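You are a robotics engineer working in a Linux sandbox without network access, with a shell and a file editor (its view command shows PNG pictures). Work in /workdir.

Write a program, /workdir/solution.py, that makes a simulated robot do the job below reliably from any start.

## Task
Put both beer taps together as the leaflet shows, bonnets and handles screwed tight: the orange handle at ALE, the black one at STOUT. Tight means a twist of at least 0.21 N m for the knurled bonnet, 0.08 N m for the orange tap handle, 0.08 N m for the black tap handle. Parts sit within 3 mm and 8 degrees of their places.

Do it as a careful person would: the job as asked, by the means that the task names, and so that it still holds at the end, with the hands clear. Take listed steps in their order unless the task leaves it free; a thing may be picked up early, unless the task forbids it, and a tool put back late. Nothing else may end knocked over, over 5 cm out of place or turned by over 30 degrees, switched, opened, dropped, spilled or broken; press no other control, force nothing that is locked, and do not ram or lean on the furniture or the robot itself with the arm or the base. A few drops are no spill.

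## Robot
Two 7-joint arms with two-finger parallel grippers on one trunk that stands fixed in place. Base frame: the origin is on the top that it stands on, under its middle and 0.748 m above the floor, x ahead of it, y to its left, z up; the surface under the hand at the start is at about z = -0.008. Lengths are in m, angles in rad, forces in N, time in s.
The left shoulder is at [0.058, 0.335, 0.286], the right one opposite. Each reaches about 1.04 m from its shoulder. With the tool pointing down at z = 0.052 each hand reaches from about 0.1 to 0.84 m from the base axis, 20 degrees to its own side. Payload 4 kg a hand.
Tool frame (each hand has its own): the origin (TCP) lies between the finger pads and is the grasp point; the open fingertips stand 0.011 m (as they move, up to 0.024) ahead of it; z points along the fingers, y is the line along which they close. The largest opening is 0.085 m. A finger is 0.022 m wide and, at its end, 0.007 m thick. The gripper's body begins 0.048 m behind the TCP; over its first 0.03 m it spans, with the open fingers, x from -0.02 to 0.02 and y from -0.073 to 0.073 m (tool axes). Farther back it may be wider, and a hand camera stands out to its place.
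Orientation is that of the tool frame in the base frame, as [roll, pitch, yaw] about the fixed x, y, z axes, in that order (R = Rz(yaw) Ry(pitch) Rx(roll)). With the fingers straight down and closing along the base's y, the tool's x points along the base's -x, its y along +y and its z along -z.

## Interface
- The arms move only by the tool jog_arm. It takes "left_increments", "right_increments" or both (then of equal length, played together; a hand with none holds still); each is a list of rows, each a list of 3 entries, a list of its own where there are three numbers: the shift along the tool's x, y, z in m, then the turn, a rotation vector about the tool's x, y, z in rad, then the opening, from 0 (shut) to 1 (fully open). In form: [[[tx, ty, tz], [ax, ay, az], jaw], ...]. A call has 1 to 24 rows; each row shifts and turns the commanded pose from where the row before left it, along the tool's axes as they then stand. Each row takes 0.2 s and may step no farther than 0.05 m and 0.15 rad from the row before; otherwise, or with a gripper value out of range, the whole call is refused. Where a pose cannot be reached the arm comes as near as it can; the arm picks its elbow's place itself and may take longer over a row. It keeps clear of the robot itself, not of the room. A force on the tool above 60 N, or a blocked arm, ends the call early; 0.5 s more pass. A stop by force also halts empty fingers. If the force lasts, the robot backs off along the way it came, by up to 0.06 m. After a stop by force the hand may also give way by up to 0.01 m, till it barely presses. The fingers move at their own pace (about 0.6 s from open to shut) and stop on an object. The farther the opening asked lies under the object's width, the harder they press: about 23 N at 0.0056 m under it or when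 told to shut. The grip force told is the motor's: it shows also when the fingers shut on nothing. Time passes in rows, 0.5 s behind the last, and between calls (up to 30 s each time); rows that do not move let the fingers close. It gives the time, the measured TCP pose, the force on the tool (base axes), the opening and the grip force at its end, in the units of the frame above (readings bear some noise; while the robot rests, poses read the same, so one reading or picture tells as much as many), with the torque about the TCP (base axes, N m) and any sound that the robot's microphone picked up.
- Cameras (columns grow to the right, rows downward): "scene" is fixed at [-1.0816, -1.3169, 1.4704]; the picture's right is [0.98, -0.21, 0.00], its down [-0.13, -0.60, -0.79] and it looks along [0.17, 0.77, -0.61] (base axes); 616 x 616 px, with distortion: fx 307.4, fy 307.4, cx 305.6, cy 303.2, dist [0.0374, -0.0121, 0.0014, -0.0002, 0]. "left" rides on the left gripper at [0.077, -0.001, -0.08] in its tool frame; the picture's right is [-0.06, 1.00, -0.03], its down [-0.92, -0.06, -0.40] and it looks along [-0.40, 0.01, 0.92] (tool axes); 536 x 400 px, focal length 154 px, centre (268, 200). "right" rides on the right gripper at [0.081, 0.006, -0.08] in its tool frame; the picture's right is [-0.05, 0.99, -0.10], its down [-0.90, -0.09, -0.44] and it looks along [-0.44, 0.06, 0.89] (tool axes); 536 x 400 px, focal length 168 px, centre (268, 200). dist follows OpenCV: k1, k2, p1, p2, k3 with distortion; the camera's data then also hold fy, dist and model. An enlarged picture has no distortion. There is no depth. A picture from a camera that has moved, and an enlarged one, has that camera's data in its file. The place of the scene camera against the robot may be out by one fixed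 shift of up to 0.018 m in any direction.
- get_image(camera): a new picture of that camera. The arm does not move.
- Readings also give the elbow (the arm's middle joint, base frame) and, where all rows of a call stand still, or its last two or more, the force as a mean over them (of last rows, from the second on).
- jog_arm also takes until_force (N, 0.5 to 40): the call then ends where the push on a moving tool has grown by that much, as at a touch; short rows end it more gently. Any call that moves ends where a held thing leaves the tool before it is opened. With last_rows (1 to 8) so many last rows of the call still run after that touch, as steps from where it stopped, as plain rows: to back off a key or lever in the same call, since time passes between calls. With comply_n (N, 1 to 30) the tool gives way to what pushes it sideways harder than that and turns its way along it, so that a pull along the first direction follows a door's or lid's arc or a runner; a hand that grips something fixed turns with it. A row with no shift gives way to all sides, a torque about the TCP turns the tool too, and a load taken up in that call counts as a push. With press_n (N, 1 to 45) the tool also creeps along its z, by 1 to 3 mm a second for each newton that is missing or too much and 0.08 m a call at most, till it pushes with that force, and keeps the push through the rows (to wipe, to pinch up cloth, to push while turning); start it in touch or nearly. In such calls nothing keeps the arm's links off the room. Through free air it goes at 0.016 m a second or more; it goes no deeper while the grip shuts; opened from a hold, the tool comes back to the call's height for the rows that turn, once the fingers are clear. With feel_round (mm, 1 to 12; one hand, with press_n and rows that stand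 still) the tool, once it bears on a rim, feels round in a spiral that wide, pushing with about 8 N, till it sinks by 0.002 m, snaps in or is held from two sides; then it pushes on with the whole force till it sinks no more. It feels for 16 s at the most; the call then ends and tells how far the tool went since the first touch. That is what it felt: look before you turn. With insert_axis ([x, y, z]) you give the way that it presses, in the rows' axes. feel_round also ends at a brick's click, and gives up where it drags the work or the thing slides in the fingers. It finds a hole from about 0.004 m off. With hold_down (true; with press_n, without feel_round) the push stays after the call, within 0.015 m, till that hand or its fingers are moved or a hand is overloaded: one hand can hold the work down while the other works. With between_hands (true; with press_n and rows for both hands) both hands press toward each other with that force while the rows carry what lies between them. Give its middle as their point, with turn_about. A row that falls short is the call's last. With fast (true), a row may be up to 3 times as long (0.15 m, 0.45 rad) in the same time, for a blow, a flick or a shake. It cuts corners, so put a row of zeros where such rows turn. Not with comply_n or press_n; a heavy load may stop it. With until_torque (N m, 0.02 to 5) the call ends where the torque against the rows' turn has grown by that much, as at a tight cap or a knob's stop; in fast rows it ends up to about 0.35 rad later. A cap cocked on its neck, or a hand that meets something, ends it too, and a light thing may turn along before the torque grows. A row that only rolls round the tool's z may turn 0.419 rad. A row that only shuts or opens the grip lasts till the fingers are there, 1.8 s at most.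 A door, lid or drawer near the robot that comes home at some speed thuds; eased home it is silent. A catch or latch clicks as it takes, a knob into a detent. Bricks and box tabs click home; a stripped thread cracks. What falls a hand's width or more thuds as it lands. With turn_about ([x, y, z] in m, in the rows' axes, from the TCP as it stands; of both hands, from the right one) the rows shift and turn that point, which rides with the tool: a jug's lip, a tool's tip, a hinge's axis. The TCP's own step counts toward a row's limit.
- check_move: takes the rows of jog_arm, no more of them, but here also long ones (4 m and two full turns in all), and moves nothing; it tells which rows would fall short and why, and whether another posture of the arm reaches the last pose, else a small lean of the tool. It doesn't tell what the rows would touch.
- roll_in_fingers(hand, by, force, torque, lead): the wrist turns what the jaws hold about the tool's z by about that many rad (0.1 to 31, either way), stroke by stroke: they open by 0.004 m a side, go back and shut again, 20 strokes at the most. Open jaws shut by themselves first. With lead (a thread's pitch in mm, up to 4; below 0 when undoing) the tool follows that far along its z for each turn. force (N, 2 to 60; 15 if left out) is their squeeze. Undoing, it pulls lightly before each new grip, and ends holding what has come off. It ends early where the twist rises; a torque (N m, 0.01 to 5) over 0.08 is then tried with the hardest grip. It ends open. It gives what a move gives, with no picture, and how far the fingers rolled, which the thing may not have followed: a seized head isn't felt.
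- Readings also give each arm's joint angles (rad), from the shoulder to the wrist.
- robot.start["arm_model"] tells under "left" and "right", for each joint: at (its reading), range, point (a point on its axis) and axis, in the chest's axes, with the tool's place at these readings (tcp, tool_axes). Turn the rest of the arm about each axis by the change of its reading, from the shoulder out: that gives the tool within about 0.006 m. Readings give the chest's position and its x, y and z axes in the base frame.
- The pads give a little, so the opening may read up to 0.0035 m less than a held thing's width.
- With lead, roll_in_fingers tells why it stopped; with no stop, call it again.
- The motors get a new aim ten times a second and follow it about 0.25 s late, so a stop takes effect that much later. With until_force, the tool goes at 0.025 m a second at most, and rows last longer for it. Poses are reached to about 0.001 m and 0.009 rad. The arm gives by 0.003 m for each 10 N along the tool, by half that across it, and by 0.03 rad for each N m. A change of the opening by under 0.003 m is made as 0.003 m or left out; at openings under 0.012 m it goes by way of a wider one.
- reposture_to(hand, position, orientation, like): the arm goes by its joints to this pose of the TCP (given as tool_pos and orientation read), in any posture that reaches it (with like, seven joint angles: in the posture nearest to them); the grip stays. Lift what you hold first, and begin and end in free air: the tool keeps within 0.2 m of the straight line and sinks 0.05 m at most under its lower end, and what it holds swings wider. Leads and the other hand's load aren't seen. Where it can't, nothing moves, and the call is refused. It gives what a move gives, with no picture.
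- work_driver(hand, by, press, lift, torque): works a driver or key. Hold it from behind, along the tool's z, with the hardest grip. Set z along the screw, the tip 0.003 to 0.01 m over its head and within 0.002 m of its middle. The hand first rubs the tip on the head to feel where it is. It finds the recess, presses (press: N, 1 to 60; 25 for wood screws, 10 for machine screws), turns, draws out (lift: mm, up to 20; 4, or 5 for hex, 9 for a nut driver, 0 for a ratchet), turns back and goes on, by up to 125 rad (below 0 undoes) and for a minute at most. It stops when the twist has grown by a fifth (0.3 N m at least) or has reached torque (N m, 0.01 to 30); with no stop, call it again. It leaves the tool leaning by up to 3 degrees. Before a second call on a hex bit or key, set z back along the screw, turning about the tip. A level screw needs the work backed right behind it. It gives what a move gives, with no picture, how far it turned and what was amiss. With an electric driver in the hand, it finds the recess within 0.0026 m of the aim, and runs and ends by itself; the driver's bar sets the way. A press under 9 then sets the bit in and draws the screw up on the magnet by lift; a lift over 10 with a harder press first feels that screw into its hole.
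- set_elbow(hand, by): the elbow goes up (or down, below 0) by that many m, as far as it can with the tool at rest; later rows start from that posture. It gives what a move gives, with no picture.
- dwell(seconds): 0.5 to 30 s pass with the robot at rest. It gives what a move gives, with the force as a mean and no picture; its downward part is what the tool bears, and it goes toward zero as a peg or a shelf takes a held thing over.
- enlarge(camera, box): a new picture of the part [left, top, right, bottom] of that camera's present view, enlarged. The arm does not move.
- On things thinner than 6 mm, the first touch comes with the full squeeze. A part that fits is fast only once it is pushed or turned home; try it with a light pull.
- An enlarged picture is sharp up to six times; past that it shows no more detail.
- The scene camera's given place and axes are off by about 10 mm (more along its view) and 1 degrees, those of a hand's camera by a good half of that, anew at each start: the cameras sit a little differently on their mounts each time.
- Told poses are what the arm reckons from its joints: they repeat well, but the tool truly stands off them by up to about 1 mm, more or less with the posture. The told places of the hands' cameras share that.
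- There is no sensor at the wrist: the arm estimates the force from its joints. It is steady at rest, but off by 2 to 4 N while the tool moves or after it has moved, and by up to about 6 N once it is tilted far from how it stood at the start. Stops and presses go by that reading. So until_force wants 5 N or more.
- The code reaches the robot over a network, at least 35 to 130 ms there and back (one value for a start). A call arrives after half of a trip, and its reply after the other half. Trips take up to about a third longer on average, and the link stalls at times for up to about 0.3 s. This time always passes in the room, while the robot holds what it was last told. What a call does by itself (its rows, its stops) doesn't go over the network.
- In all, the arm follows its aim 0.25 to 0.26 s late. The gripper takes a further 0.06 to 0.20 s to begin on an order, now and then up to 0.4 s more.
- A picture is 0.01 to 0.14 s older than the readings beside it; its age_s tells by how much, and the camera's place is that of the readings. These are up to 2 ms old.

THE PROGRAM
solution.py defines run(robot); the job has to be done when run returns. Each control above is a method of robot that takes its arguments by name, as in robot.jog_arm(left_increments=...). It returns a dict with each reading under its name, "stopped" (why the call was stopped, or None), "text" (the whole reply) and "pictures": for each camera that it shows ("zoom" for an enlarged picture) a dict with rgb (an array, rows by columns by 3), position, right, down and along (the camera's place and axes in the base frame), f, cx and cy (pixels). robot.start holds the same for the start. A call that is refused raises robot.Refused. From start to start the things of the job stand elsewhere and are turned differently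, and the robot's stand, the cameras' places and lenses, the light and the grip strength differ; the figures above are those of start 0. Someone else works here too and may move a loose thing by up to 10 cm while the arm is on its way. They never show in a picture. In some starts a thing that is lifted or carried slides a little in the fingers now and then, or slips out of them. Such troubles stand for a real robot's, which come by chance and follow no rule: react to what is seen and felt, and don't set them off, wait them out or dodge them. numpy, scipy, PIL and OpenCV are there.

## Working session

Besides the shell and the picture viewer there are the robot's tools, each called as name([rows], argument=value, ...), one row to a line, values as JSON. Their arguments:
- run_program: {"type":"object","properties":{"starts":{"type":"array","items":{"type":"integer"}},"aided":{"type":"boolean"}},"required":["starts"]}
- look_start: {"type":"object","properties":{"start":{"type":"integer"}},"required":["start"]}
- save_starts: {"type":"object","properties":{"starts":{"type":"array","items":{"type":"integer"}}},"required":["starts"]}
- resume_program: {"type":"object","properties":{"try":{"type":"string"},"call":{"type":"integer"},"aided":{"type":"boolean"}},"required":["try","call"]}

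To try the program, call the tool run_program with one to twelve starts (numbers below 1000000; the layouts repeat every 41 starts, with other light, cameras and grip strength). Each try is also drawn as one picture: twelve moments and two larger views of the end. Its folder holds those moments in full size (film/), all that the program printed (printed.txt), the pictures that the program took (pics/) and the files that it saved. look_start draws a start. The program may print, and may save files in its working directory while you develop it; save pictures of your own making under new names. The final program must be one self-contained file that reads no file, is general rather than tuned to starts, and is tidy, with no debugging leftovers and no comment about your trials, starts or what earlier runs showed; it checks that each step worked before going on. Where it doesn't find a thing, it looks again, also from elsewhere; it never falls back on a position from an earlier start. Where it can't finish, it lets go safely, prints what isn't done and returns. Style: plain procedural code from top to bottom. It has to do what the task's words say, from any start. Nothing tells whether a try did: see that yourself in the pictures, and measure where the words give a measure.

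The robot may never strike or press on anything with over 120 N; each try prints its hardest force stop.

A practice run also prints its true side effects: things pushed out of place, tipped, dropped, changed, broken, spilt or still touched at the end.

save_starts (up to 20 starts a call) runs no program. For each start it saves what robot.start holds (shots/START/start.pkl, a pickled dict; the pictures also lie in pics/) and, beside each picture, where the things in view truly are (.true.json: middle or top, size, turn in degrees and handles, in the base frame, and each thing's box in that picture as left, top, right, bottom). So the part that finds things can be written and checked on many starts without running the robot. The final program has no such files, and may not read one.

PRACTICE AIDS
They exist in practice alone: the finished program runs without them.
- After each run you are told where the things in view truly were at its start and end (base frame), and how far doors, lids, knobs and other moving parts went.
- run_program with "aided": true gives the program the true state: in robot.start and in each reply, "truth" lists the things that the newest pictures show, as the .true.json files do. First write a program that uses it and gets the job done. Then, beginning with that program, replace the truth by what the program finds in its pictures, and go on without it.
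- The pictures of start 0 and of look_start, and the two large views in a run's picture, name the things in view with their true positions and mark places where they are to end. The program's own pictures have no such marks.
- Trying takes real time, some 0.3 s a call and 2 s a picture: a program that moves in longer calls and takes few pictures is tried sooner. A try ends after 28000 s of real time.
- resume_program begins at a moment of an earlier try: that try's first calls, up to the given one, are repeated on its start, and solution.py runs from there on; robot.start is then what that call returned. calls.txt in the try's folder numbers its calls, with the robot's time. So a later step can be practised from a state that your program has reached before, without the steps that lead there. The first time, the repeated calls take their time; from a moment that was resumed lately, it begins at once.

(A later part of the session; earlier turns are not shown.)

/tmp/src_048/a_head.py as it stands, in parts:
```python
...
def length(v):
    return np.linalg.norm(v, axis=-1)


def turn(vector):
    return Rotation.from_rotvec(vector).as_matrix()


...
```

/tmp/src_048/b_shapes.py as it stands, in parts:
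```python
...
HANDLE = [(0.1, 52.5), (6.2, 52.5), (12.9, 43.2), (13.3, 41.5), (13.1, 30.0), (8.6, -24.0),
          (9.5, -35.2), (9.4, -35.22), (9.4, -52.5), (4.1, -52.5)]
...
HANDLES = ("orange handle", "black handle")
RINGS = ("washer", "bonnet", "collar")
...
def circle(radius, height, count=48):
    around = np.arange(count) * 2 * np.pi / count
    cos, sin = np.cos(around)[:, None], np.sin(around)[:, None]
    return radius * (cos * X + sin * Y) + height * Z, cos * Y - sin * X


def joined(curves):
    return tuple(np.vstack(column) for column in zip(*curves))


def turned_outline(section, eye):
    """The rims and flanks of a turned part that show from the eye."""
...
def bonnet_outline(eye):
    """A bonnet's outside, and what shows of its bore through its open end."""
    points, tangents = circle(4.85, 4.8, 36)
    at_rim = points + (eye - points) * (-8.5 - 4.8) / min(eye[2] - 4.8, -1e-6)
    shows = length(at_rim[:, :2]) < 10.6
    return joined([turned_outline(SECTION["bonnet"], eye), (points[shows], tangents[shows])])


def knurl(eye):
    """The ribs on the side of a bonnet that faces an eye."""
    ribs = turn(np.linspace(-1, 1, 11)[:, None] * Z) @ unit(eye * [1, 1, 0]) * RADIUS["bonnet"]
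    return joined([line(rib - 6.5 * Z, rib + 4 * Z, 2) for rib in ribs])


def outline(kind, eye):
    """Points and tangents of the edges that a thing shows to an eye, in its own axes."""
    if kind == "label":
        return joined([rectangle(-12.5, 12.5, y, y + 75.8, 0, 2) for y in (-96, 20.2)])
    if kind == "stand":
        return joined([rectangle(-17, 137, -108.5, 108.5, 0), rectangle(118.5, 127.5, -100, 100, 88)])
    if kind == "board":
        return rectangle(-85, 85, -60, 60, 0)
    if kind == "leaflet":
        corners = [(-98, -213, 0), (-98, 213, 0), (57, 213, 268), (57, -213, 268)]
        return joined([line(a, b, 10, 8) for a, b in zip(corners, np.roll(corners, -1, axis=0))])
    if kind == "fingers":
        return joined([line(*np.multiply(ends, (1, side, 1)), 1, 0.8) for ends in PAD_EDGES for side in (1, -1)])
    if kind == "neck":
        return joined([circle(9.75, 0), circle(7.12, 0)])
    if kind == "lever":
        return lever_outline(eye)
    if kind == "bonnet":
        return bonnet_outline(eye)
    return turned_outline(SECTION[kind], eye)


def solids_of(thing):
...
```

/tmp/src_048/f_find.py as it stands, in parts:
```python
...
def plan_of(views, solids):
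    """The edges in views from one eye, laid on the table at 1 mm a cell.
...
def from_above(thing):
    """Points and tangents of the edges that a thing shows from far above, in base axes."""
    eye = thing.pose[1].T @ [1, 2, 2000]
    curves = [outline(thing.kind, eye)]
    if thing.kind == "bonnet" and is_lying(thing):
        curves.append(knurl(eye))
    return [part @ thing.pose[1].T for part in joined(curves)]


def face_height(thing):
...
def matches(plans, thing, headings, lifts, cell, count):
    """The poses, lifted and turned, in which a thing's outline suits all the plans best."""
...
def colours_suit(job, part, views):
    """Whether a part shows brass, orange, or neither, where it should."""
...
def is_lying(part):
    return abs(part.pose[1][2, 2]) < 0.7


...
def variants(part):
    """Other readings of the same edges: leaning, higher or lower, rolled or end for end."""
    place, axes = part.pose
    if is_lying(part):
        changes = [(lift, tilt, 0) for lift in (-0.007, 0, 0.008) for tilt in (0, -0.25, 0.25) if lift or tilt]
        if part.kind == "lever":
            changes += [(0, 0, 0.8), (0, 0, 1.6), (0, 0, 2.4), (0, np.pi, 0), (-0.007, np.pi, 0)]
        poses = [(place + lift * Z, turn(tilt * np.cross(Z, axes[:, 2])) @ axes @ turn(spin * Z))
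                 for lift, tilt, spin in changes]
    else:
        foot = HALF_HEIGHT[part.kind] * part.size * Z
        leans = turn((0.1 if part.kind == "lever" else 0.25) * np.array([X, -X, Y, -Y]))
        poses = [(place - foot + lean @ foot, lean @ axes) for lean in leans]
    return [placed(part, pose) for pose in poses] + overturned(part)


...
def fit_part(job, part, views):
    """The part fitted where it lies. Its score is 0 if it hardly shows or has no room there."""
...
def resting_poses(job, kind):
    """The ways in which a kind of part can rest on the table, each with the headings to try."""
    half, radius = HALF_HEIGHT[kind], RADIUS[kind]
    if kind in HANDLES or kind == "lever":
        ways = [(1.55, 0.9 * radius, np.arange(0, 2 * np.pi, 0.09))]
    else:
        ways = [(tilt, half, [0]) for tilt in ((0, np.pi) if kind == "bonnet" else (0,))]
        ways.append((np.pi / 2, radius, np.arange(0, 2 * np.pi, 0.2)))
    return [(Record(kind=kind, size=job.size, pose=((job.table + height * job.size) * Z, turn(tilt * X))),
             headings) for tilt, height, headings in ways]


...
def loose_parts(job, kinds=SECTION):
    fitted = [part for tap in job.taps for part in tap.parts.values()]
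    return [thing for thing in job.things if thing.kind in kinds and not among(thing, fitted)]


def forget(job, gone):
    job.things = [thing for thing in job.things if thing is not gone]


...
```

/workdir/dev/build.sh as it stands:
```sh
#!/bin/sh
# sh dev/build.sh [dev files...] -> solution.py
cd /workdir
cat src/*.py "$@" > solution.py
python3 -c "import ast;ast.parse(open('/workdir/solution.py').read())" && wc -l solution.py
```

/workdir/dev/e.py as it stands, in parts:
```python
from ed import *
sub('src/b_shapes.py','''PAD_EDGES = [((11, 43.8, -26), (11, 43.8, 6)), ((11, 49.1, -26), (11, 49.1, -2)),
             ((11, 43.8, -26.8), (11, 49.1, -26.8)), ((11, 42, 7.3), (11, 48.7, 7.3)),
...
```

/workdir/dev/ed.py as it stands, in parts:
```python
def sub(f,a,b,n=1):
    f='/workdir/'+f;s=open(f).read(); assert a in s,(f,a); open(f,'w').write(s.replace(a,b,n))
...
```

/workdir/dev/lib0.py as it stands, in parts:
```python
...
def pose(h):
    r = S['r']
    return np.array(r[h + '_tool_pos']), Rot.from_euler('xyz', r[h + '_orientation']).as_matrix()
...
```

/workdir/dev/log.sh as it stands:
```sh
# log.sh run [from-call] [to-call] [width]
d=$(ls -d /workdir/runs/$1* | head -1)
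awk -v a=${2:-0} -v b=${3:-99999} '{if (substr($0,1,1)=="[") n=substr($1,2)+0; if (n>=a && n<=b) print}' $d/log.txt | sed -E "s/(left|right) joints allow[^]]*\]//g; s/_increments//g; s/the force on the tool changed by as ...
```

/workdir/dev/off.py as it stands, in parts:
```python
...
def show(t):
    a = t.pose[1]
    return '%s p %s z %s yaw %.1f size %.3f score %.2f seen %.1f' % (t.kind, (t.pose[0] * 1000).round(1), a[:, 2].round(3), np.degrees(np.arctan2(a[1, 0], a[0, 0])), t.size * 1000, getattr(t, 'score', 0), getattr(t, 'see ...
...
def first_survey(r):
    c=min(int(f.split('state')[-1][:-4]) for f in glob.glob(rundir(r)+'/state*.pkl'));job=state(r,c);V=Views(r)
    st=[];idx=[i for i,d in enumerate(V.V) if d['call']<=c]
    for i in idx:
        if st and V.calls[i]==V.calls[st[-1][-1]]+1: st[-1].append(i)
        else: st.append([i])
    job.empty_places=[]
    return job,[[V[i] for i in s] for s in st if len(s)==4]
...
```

```bash
cd /workdir && ls -d runs/*_start{10,51,92,133} 2>/dev/null; sh dev/log.sh 042_start51 0 9000 150 | grep -E 'black handle|find_parts|heard|INSTALL' | head -40
```

```text
runs/039_start10
runs/042_start51
[105 134] > find_parts [6] -> None 
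[105 134] CHECKPOINT 105 INSTALL ALE lever
[139 210] CHECKPOINT 139 INSTALL STOUT lever
[169 247] CHECKPOINT 169 INSTALL ALE washer
[203 295] CHECKPOINT 203 INSTALL STOUT washer
[240 344] CHECKPOINT 240 INSTALL ALE bonnet
[296 508] CHECKPOINT 296 INSTALL STOUT bonnet
[360 694] CHECKPOINT 360 INSTALL ALE collar
[398 752] CHECKPOINT 398 INSTALL STOUT collar
[428 790] CHECKPOINT 428 INSTALL ALE orange handle
[506 1007] CHECKPOINT 506 INSTALL STOUT black handle
[547 1038] > find_parts [6] -> None 
 black handle p [333. 35.6 9.4] z [-0.994 0.097 0.042] score 0.52 seen 4.0
[547 1038] > plan_pick -> left <black handle p [333. 35.6 9.4] z [-0.994 0.097 0.042] score 0.52 seen 4.0> <grip p [372. 32. 25.] z [-0.04 0. -1. ] ga
[547 1038] > plan_pick -> left <black handle p [333. 35.6 9.4] z [-0.994 0.097 0.042] score 0.52 seen 4.0> <grip p [372. 32. 25.] z [-0.04 0. -1. ] ga
[554 1070] > inspect left <black handle p [332.5 35.2 10.8] z [-0.995 0.089 0.054] score 0.52 seen 4.0> -> True 
[554 1070] > plan_pick -> left <black handle p [332.5 35.2 10.8] z [-0.995 0.089 0.054] score 0.52 seen 4.0> <grip p [372. 32. 26.] z [-0.05 0. -1. ] 
[557 1074] fit grasp black handle moved [ 0.3 -0.2 -0. ] turn [ 0. -0. 0.5] score 0.49 seen 1.00
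[564 1084] > fit_load -> <black handle p [333.4 34.9 66.2] z [-0.996 0.087 0.025] score 0.54 seen 0.9> moved [ 1. 0. -0.5] turn 2
[567 1091] > fit_load -> <black handle p [330.9 -1.1 380.1] z [-0.001 -0.726 0.688] score 0.51 seen 0.9> moved [ 0.5 -0.1 -0.3] turn 0
[571 1097] fit grasp black handle moved [-1.3 0.1 0. ] turn [-1.1 0.1 0. ] score 0.51 seen 0.85
[585 1123] > fit_load -> <black handle p [ 240.7 -121. 196.8] z [ 0.023 -0.012 1. ] score 0.52 seen 0.9> moved [0.7 0.5 0.6] turn 1
[589 1129] > line_up right STOUT [0. 0. 0.] -> True (<black handle p [ 1. 0.5 45.9] z [-0.019 -0.016 -1. ] score 0.51 seen 0.8>, rise 15.8)
[599 1148] > see_on_tap right STOUT black handle -> <black handle p [ 242.3 -123.4 154.6] z [-0.001 -0. 1. ] score 0.52 seen 2.0> rise 4.5 off [ 0.3 -
[603 1160] fit grasp black handle moved [0.3 0.1 0. ] turn [-0.3 0.1 -0. ] score 0.58 seen 1.00
[626 1288] > see_on_tap right STOUT black handle -> <black handle p [ 242.5 -122.6 150.7] z [-0.005 0.001 1. ] score 0.54 seen 2.0> rise 0.6 off [ 0.5
```

```bash
cd /workdir/dev && python3 near.py 042_start51 320 113 65 70 0 600 15
```

```text
(no output)
```

View /workdir/v.png

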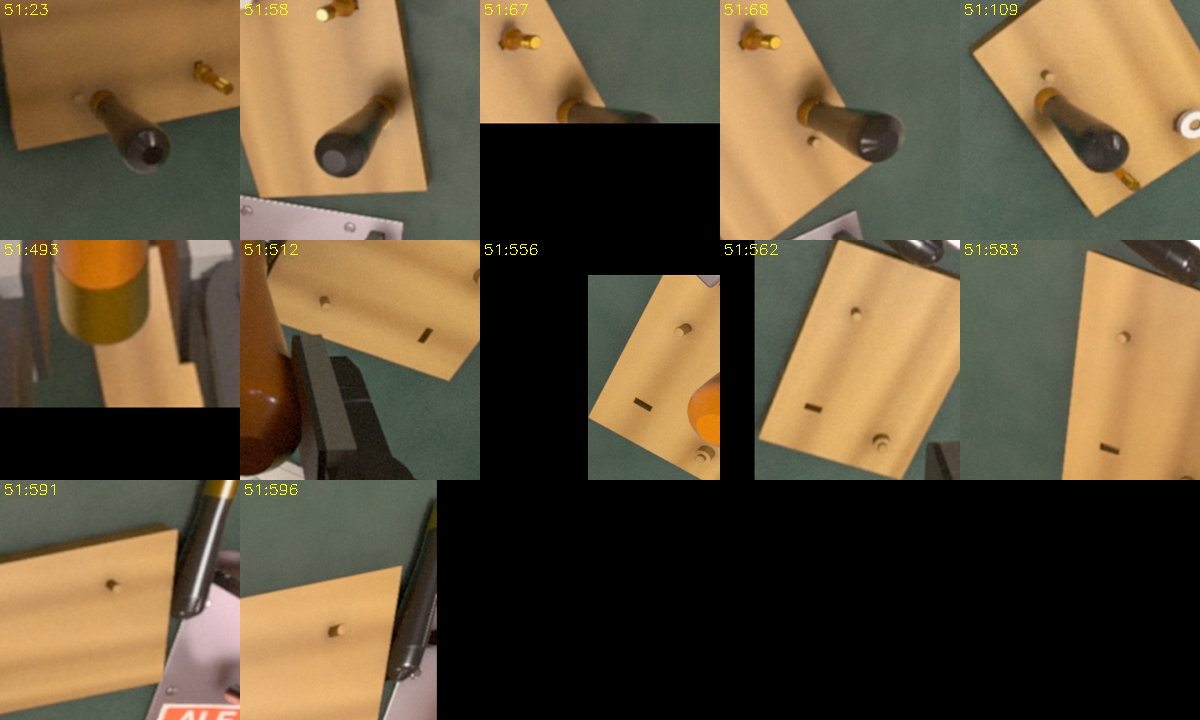

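```bash
cd /workdir && printf 'def test(job):\n    learn_bench(job)\n' > dev/learn.py && sh dev/build.sh dev/spy.py dev/full.py dev/learn.py
```

```text
2190 solution.py
```

run_program(starts=[92,133,81,122,163,207])

```text
start 92: the program ran to its end; ended at 146 s after 120 calls; force stops 0; side effects: none; picture: runs/050_start92/film.png
truly, at the start (base frame, m): tap lever middle [0.303, 0.174, 0.034], turned 98.0 degrees; bearing washer middle [0.247, 0.176, 0.026], turned -71.0 degrees; brass collar middle [0.382, 0.274, 0.004], turned -47.0 degrees; tap lever middle [0.257, -0.319, 0.034], turned -100.0 degrees; bearing washer middle [0.203, -0.302, 0.026], turned 88.0 degrees; brass collar middle [0.317, -0.256, 0.004], turned -175.0 degrees; knurled bonnet middle [0.157, 0.238, 0.008], turned -121.0 degrees; orange tap handle middle [0.253, -0.38, 0.028], turned 113.0 degrees; knurled bonnet middle [0.234, -0.215, 0.008], turned 177.0 degrees; black tap handle middle [0.32, 0.113, 0.065], turned -177.0 degrees; tap leaflet middle [0.553, 0.004, 0.13], turned -92.0 degrees; drying board middle [0.281, 0.129, 0.014], turned -82.0 degrees; drying board middle [0.223, -0.357, 0.014], turned -98.0 degrees
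truly, at the end (base frame, m): tap lever middle [0.303, 0.174, 0.034], turned 98.0 degrees; bearing washer middle [0.247, 0.176, 0.026], turned -71.0 degrees; brass collar middle [0.382, 0.274, 0.004], turned -47.0 degrees; tap lever middle [0.257, -0.319, 0.034], turned -100.0 degrees; bearing washer middle [0.203, -0.302, 0.026], turned 88.0 degrees; brass collar middle [0.317, -0.256, 0.004], turned -175.0 degrees; knurled bonnet middle [0.157, 0.238, 0.008], turned -121.0 degrees; orange tap handle middle [0.253, -0.38, 0.028], turned 113.0 degrees; knurled bonnet middle [0.234, -0.215, 0.008], turned 177.0 degrees; black tap handle middle [0.32, 0.113, 0.065], turned -177.0 degrees; drying board middle [0.223, -0.357, 0.014], turned -98.0 degrees

start 133: the program ran to its end; ended at 131 s after 108 calls; force stops 0; side effects: none; picture: runs/050_start133/film.png
truly, at the start (base frame, m): tap lever middle [0.303, 0.174, 0.034], turned 98.0 degrees; bearing washer middle [0.247, 0.176, 0.026], turned -71.0 degrees; brass collar middle [0.382, 0.274, 0.004], turned -47.0 degrees; tap lever middle [0.257, -0.319, 0.034], turned -100.0 degrees; bearing washer middle [0.203, -0.302, 0.026], turned 88.0 degrees; brass collar middle [0.317, -0.256, 0.004], turned -175.0 degrees; knurled bonnet middle [0.157, 0.238, 0.008], turned -121.0 degrees; orange tap handle middle [0.253, -0.38, 0.028], turned 113.0 degrees; knurled bonnet middle [0.234, -0.215, 0.008], turned 177.0 degrees; black tap handle middle [0.32, 0.113, 0.065], turned -177.0 degrees; tap leaflet middle [0.553, 0.004, 0.13], turned -92.0 degrees; drying board middle [0.281, 0.129, 0.014], turned -82.0 degrees; drying board middle [0.223, -0.357, 0.014], turned -98.0 degrees
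truly, at the end (base frame, m): tap lever middle [0.257, -0.319, 0.034], turned -100.0 degrees; bearing washer middle [0.203, -0.302, 0.026], turned 88.0 degrees; brass collar middle [0.317, -0.256, 0.004], turned -175.0 degrees; orange tap handle middle [0.253, -0.38, 0.028], turned 113.0 degrees; knurled bonnet middle [0.234, -0.215, 0.008], turned 177.0 degrees; black tap handle middle [0.32, 0.113, 0.065], turned -177.0 degrees; drying board middle [0.223, -0.357, 0.014], turned -98.0 degrees

start 81: the program ran to its end; ended at 137 s after 105 calls; force stops 0; side effects: none; picture: runs/050_start81/film.png
truly, at the start (base frame, m): tap lever middle [0.281, 0.311, 0.028], turned -87.0 degrees; bearing washer middle [0.219, 0.317, 0.02], turned -100.0 degrees; brass collar middle [0.455, 0.117, -0.005], turned 117.0 degrees; tap lever middle [0.347, -0.226, 0.028], turned 88.0 degrees; bearing washer middle [0.286, -0.214, 0.02], turned 103.0 degrees; brass collar middle [0.433, -0.276, -0.005], turned 55.0 degrees; knurled bonnet middle [0.242, 0.224, 0.018], turned -106.0 degrees; orange tap handle middle [0.326, -0.307, 0.063], turned 38.0 degrees; knurled bonnet middle [0.25, -0.148, -0.001], turned 51.0 degrees; black tap handle middle [0.354, 0.172, 0.003], turned 84.0 degrees; tap leaflet middle [0.633, 0.057, 0.131], turned -80.0 degrees; drying board middle [0.315, -0.272, 0.006], turned -92.0 degrees; drying board middle [0.254, 0.263, 0.006], turned -85.0 degrees
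truly, at the end (base frame, m): tap lever middle [0.281, 0.311, 0.028], turned -87.0 degrees; bearing washer middle [0.219, 0.317, 0.02], turned -100.0 degrees; brass collar middle [0.455, 0.117, -0.005], turned 117.0 degrees; tap lever middle [0.347, -0.226, 0.028], turned 88.0 degrees; bearing washer middle [0.286, -0.214, 0.02], turned 103.0 degrees; brass collar middle [0.433, -0.276, -0.005], turned 55.0 degrees; knurled bonnet middle [0.242, 0.224, 0.018], turned -106.0 degrees; orange tap handle middle [0.326, -0.307, 0.063], turned 38.0 degrees; knurled bonnet middle [0.25, -0.148, -0.001], turned 51.0 degrees; black tap handle middle [0.354, 0.172, 0.003], turned 84.0 degrees; drying board middle [0.315, -0.272, 0.006], turned -92.0 degrees; tap leaflet middle [0.633, 0.057, 0.131], turned -80.0 degrees

start 122: the program ran to its end; ended at 135 s after 104 calls; force stops 0; side effects: none; picture: runs/050_start122/film.png
truly, at the start (base frame, m): tap lever middle [0.281, 0.312, 0.028], turned -87.0 degrees; bearing washer middle [0.219, 0.317, 0.02], turned -99.0 degrees; brass collar middle [0.454, 0.117, -0.005], turned 117.0 degrees; tap lever middle [0.348, -0.226, 0.028], turned 89.0 degrees; bearing washer middle [0.286, -0.214, 0.02], turned 103.0 degrees; brass collar middle [0.433, -0.276, -0.005], turned 55.0 degrees; knurled bonnet middle [0.242, 0.224, 0.018], turned -106.0 degrees; orange tap handle middle [0.326, -0.307, 0.063], turned 38.0 degrees; knurled bonnet middle [0.25, -0.148, -0.001], turned 51.0 degrees; black tap handle middle [0.354, 0.172, 0.003], turned 84.0 degrees; tap leaflet middle [0.633, 0.057, 0.131], turned -80.0 degrees; drying board middle [0.315, -0.271, 0.006], turned -91.0 degrees; drying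 board middle [0.254, 0.263, 0.006], turned -85.0 degrees
truly, at the end (base frame, m): tap lever middle [0.281, 0.312, 0.028], turned -87.0 degrees; bearing washer middle [0.219, 0.317, 0.02], turned -99.0 degrees; brass collar middle [0.454, 0.117, -0.005], turned 117.0 degrees; tap lever middle [0.348, -0.226, 0.028], turned 89.0 degrees; bearing washer middle [0.286, -0.214, 0.02], turned 103.0 degrees; brass collar middle [0.433, -0.276, -0.005], turned 55.0 degrees; knurled bonnet middle [0.242, 0.224, 0.018], turned -106.0 degrees; orange tap handle middle [0.326, -0.307, 0.063], turned 38.0 degrees; knurled bonnet middle [0.25, -0.148, -0.001], turned 51.0 degrees; black tap handle middle [0.354, 0.172, 0.003], turned 84.0 degrees; drying board middle [0.315, -0.271, 0.006], turned -91.0 degrees; tap leaflet middle [0.633, 0.057, 0.131], turned -80.0 degrees

start 163: the program ran to its end; ended at 130 s after 103 calls; force stops 0; side effects: none; picture: runs/050_start163/film.png
truly, at the start (base frame, m): tap lever middle [0.281, 0.311, 0.028], turned -87.0 degrees; bearing washer middle [0.219, 0.317, 0.02], turned -100.0 degrees; brass collar middle [0.455, 0.117, -0.005], turned 117.0 degrees; tap lever middle [0.347, -0.226, 0.028], turned 88.0 degrees; bearing washer middle [0.286, -0.214, 0.02], turned 103.0 degrees; brass collar middle [0.433, -0.276, -0.005], turned 55.0 degrees; knurled bonnet middle [0.242, 0.224, 0.018], turned -106.0 degrees; orange tap handle middle [0.326, -0.307, 0.063], turned 38.0 degrees; knurled bonnet middle [0.25, -0.148, -0.001], turned 51.0 degrees; black tap handle middle [0.354, 0.172, 0.003], turned 84.0 degrees; tap leaflet middle [0.633, 0.057, 0.131], turned -80.0 degrees; drying board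 middle [0.254, 0.263, 0.006], turned -85.0 degrees; drying board middle [0.315, -0.272, 0.006], turned -92.0 degrees
truly, at the end (base frame, m): tap lever middle [0.281, 0.311, 0.028], turned -87.0 degrees; bearing washer middle [0.219, 0.317, 0.02], turned -100.0 degrees; brass collar middle [0.455, 0.117, -0.005], turned 117.0 degrees; tap lever middle [0.347, -0.226, 0.028], turned 88.0 degrees; bearing washer middle [0.286, -0.214, 0.02], turned 103.0 degrees; brass collar middle [0.433, -0.276, -0.005], turned 55.0 degrees; knurled bonnet middle [0.242, 0.224, 0.018], turned -106.0 degrees; orange tap handle middle [0.326, -0.307, 0.063], turned 38.0 degrees; knurled bonnet middle [0.25, -0.148, -0.001], turned 51.0 degrees; black tap handle middle [0.354, 0.172, 0.003], turned 84.0 degrees; drying board middle [0.315, -0.272, 0.006], turned -92.0 degrees; tap leaflet middle [0.633, 0.057, 0.131], turned -80.0 degrees

start 207: the program ran to its end; ended at 131 s after 107 calls; force stops 0; side effects: none; picture: runs/050_start207/film.png
truly, at the start (base frame, m): tap lever middle [0.267, 0.329, 0.034], turned 99.0 degrees; bearing washer middle [0.205, 0.33, 0.025], turned -92.0 degrees; brass collar middle [0.338, 0.19, 0.002], turned -140.0 degrees; tap lever middle [0.405, -0.241, 0.034], turned 69.0 degrees; bearing washer middle [0.351, -0.21, 0.025], turned 66.0 degrees; brass collar middle [0.167, -0.195, 0.002], turned 90.0 degrees; knurled bonnet middle [0.232, 0.242, 0.023], turned 35.0 degrees; orange tap handle middle [0.328, -0.377, 0.018], turned -62.0 degrees; knurled bonnet middle [0.175, -0.278, 0.005], turned -141.0 degrees; black tap handle middle [0.416, 0.15, 0.009], turned 126.0 degrees; tap leaflet middle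 [0.606, -0.128, 0.136], turned -101.0 degrees; drying board middle [0.36, -0.273, 0.012], turned -110.0 degrees; drying board middle [0.243, 0.279, 0.012], turned -81.0 degrees
truly, at the end (base frame, m): tap lever middle [0.267, 0.329, 0.034], turned 99.0 degrees; bearing washer middle [0.205, 0.33, 0.025], turned -92.0 degrees; brass collar middle [0.338, 0.19, 0.002], turned -140.0 degrees; tap lever middle [0.405, -0.241, 0.034], turned 69.0 degrees; bearing washer middle [0.351, -0.21, 0.025], turned 66.0 degrees; brass collar middle [0.167, -0.195, 0.002], turned 90.0 degrees; knurled bonnet middle [0.232, 0.242, 0.023], turned 35.0 degrees; orange tap handle middle [0.328, -0.377, 0.018], turned -62.0 degrees; knurled bonnet middle [0.175, -0.278, 0.005], turned -141.0 degrees; black tap handle middle [0.416, 0.15, 0.009], turned 126.0 degrees; tap leaflet middle [0.606, -0.128, 0.136], turned -101.0 degrees; drying board middle [0.36, -0.273, 0.012], turned -110.0 degrees
```

```bash
cd /workdir && ls -d runs/049* runs/05* 2>/dev/null | tr '\n' ' '; diff -rq src /tmp/src_048; python3 - <<'EOF'
import sys; sys.path.insert(0,'/workdir/dev')
from ed import *
if 'def handle_outline' not in open('/workdir/src/b_shapes.py').read():
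    sub('src/b_shapes.py','''def knurl(eye):''','''def handle_outline(eye):
    """A handle's rims and flanks, and the far side of its head where that stands out."""
    points, tangents = circle(13.1, 42.4, 36)
    outward = points[:, :2] @ eye[:2] / 13.1 - 13.1
    shows = (outward < 0) & (outward + 0.72 * (eye[2] - 42.4) > 0)
    return joined([turned_outline(HANDLE, eye), (points[shows], tangents[shows])])


def knurl(eye):''')
    sub('src/b_shapes.py','''        return bonnet_outline(eye)
''','''        return bonnet_outline(eye)
    if kind in HANDLES:
        return handle_outline(eye)
''')
    sub('src/f_find.py','''        curves.append(knurl(eye))
''','''        curves.append(knurl(eye))
    elif thing.kind in HANDLES and not is_lying(thing):
        curves = [circle(13.5, 40)]
''')
    sub('src/f_find.py','''        ways = [(1.55, 0.9 * radius, np.arange(0, 2 * np.pi, 0.09))]
''','''        ways = [(1.55, 0.9 * radius, np.arange(0, 2 * np.pi, 0.09))]
        ways += [(0, half, np.arange(4) * np.pi / 4)] * (kind in HANDLES)
''')
    sub('src/f_find.py','''turn((0.1 if part.kind == "lever" else 0.25) *''','''turn((0.25 if part.kind in RINGS else 0.1) *''')
EOF
cd dev; cat > /tmp/q13.py <<'EOF'
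import sys; sys.path.insert(0,'/workdir/dev')
import off
from qlost import *
B=('black handle',(.32,.113,.065));O=('orange handle',(.326,-.307,.063))
for r,(kind,T) in [('050_start92',B),('050_start133',B),('042_start51',B),('039_start10',B),('050_start81',O),('050_start122',O),('050_start163',O)][int(sys.argv[1])::2]:
    job,st=first_survey(r);st=st[-6:];T=np.array(T);views=sum(st,[]);plans=[plan_of(v,job.fixed) for v in st]
    for p in loose_parts(job,[kind]): forget(job,p)
    f=fit_part(job,Record(kind=kind,size=job.size,pose=(T,np.eye(3))),views)
    out='%s %s %s\n   '%(r,show(f),colours_suit(job,f,views))
    G=matches(plans,*resting_poses(job,kind)[1],np.arange(0,0.024,0.003),2,60)
    ok=[colours_suit(job,g,views) for g in G]
    for k,g in enumerate(G):
        if length((g.pose[0]-T)[:2])<.012: out+=' | rank %d(%d) %s %s s%.2f'%(k,sum(ok[:k]),((g.pose[0]-T)*1000).round(),ok[k],fit_part(job,g,views).score)
    print(out,'suit',sum(ok),flush=True)
EOF
(python3 /tmp/q13.py 0 & python3 /tmp/q13.py 1; wait)
```

```text
runs/050_start122 runs/050_start133 runs/050_start163 runs/050_start207 runs/050_start81 runs/050_start92 050_start133 black handle p [319.7 113.8  66.8] z [-0.002  0.003  1.   ] yaw 0.0 size 0.931 score 0.64 seen 3.2 True
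    | rank 0(0) [1. 1. 5.] True s0.64 suit 6
050_start92 black handle p [320.3 113.2  65.2] z [-0.004 -0.     1.   ] yaw 0.0 size 0.930 score 0.55 seen 4.0 True
    | rank 0(0) [1. 0. 5.] True s0.53 suit 7
039_start10 black handle p [320.6 113.   64.9] z [-0.005  0.003  1.   ] yaw 0.0 size 0.929 score 0.62 seen 3.2 True
    | rank 0(0) [2. 1. 1.] True s0.62 suit 2
042_start51 black handle p [319.6 112.9  65.8] z [-0.003  0.003  1.   ] yaw 0.0 size 0.927 score 0.58 seen 3.4 True
    | rank 0(0) [-1. -1.  4.] True s0.58 suit 3
050_start122 orange handle p [ 326.  -306.9   63.7] z [-0.001 -0.002  1.   ] yaw -0.0 size 1.028 score 0.61 seen 3.0 True
    | rank 0(0) [-1.  1.  2.] True s0.61 suit 6
050_start81 orange handle p [ 325.7 -306.7   63.2] z [-0.001 -0.001  1.   ] yaw -0.0 size 1.027 score 0.63 seen 3.9 True
    | rank 0(0) [-0.  1.  3.] True s0.63 suit 1
050_start163 orange handle p [ 325.7 -308.1   63.8] z [-0.001  0.001  1.   ] yaw 0.0 size 1.028 score 0.60 seen 3.0 True
    | rank 0(0) [ 0. -2.  3.] True s0.60 suit 1
```

```bash
cd /workdir && wc -l src/* && cat dev/build.sh && diff -r /tmp/src_048 src
```

```text
  131 src/a_head.py
  241 src/b_shapes.py
  283 src/c_arms.py
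  170 src/d_vision.py
   85 src/e_look.py
  281 src/f_find.py
  170 src/g_scene.py
  431 src/h_grip.py
  222 src/i_fit.py
   55 src/y_job.py
 2069 total
#!/bin/sh
# sh dev/build.sh [dev files...] -> solution.py
cd /workdir
cat src/*.py "$@" > solution.py
python3 -c "import ast;ast.parse(open('/workdir/solution.py').read())" && wc -l solution.py
diff -r /tmp/src_048/b_shapes.py src/b_shapes.py
112a113,120
> def handle_outline(eye):
>     """A handle's rims and flanks, and the far side of its head where that stands out."""
>     points, tangents = circle(13.1, 42.4, 36)
>     outward = points[:, :2] @ eye[:2] / 13.1 - 13.1
>     shows = (outward < 0) & (outward + 0.72 * (eye[2] - 42.4) > 0)
>     return joined([turned_outline(HANDLE, eye), (points[shows], tangents[shows])])
> 
> 
137a146,147
>     if kind in HANDLES:
>         return handle_outline(eye)
diff -r /tmp/src_048/f_find.py src/f_find.py
34a35,36
>     elif thing.kind in HANDLES and not is_lying(thing):
>         curves = [circle(13.5, 40)]
137c139
<         leans = turn((0.1 if part.kind == "lever" else 0.25) * np.array([X, -X, Y, -Y]))
---
>         leans = turn((0.25 if part.kind in RINGS else 0.1) * np.array([X, -X, Y, -Y]))
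179a182
>         ways += [(0, half, np.arange(4) * np.pi / 4)] * (kind in HANDLES)
```

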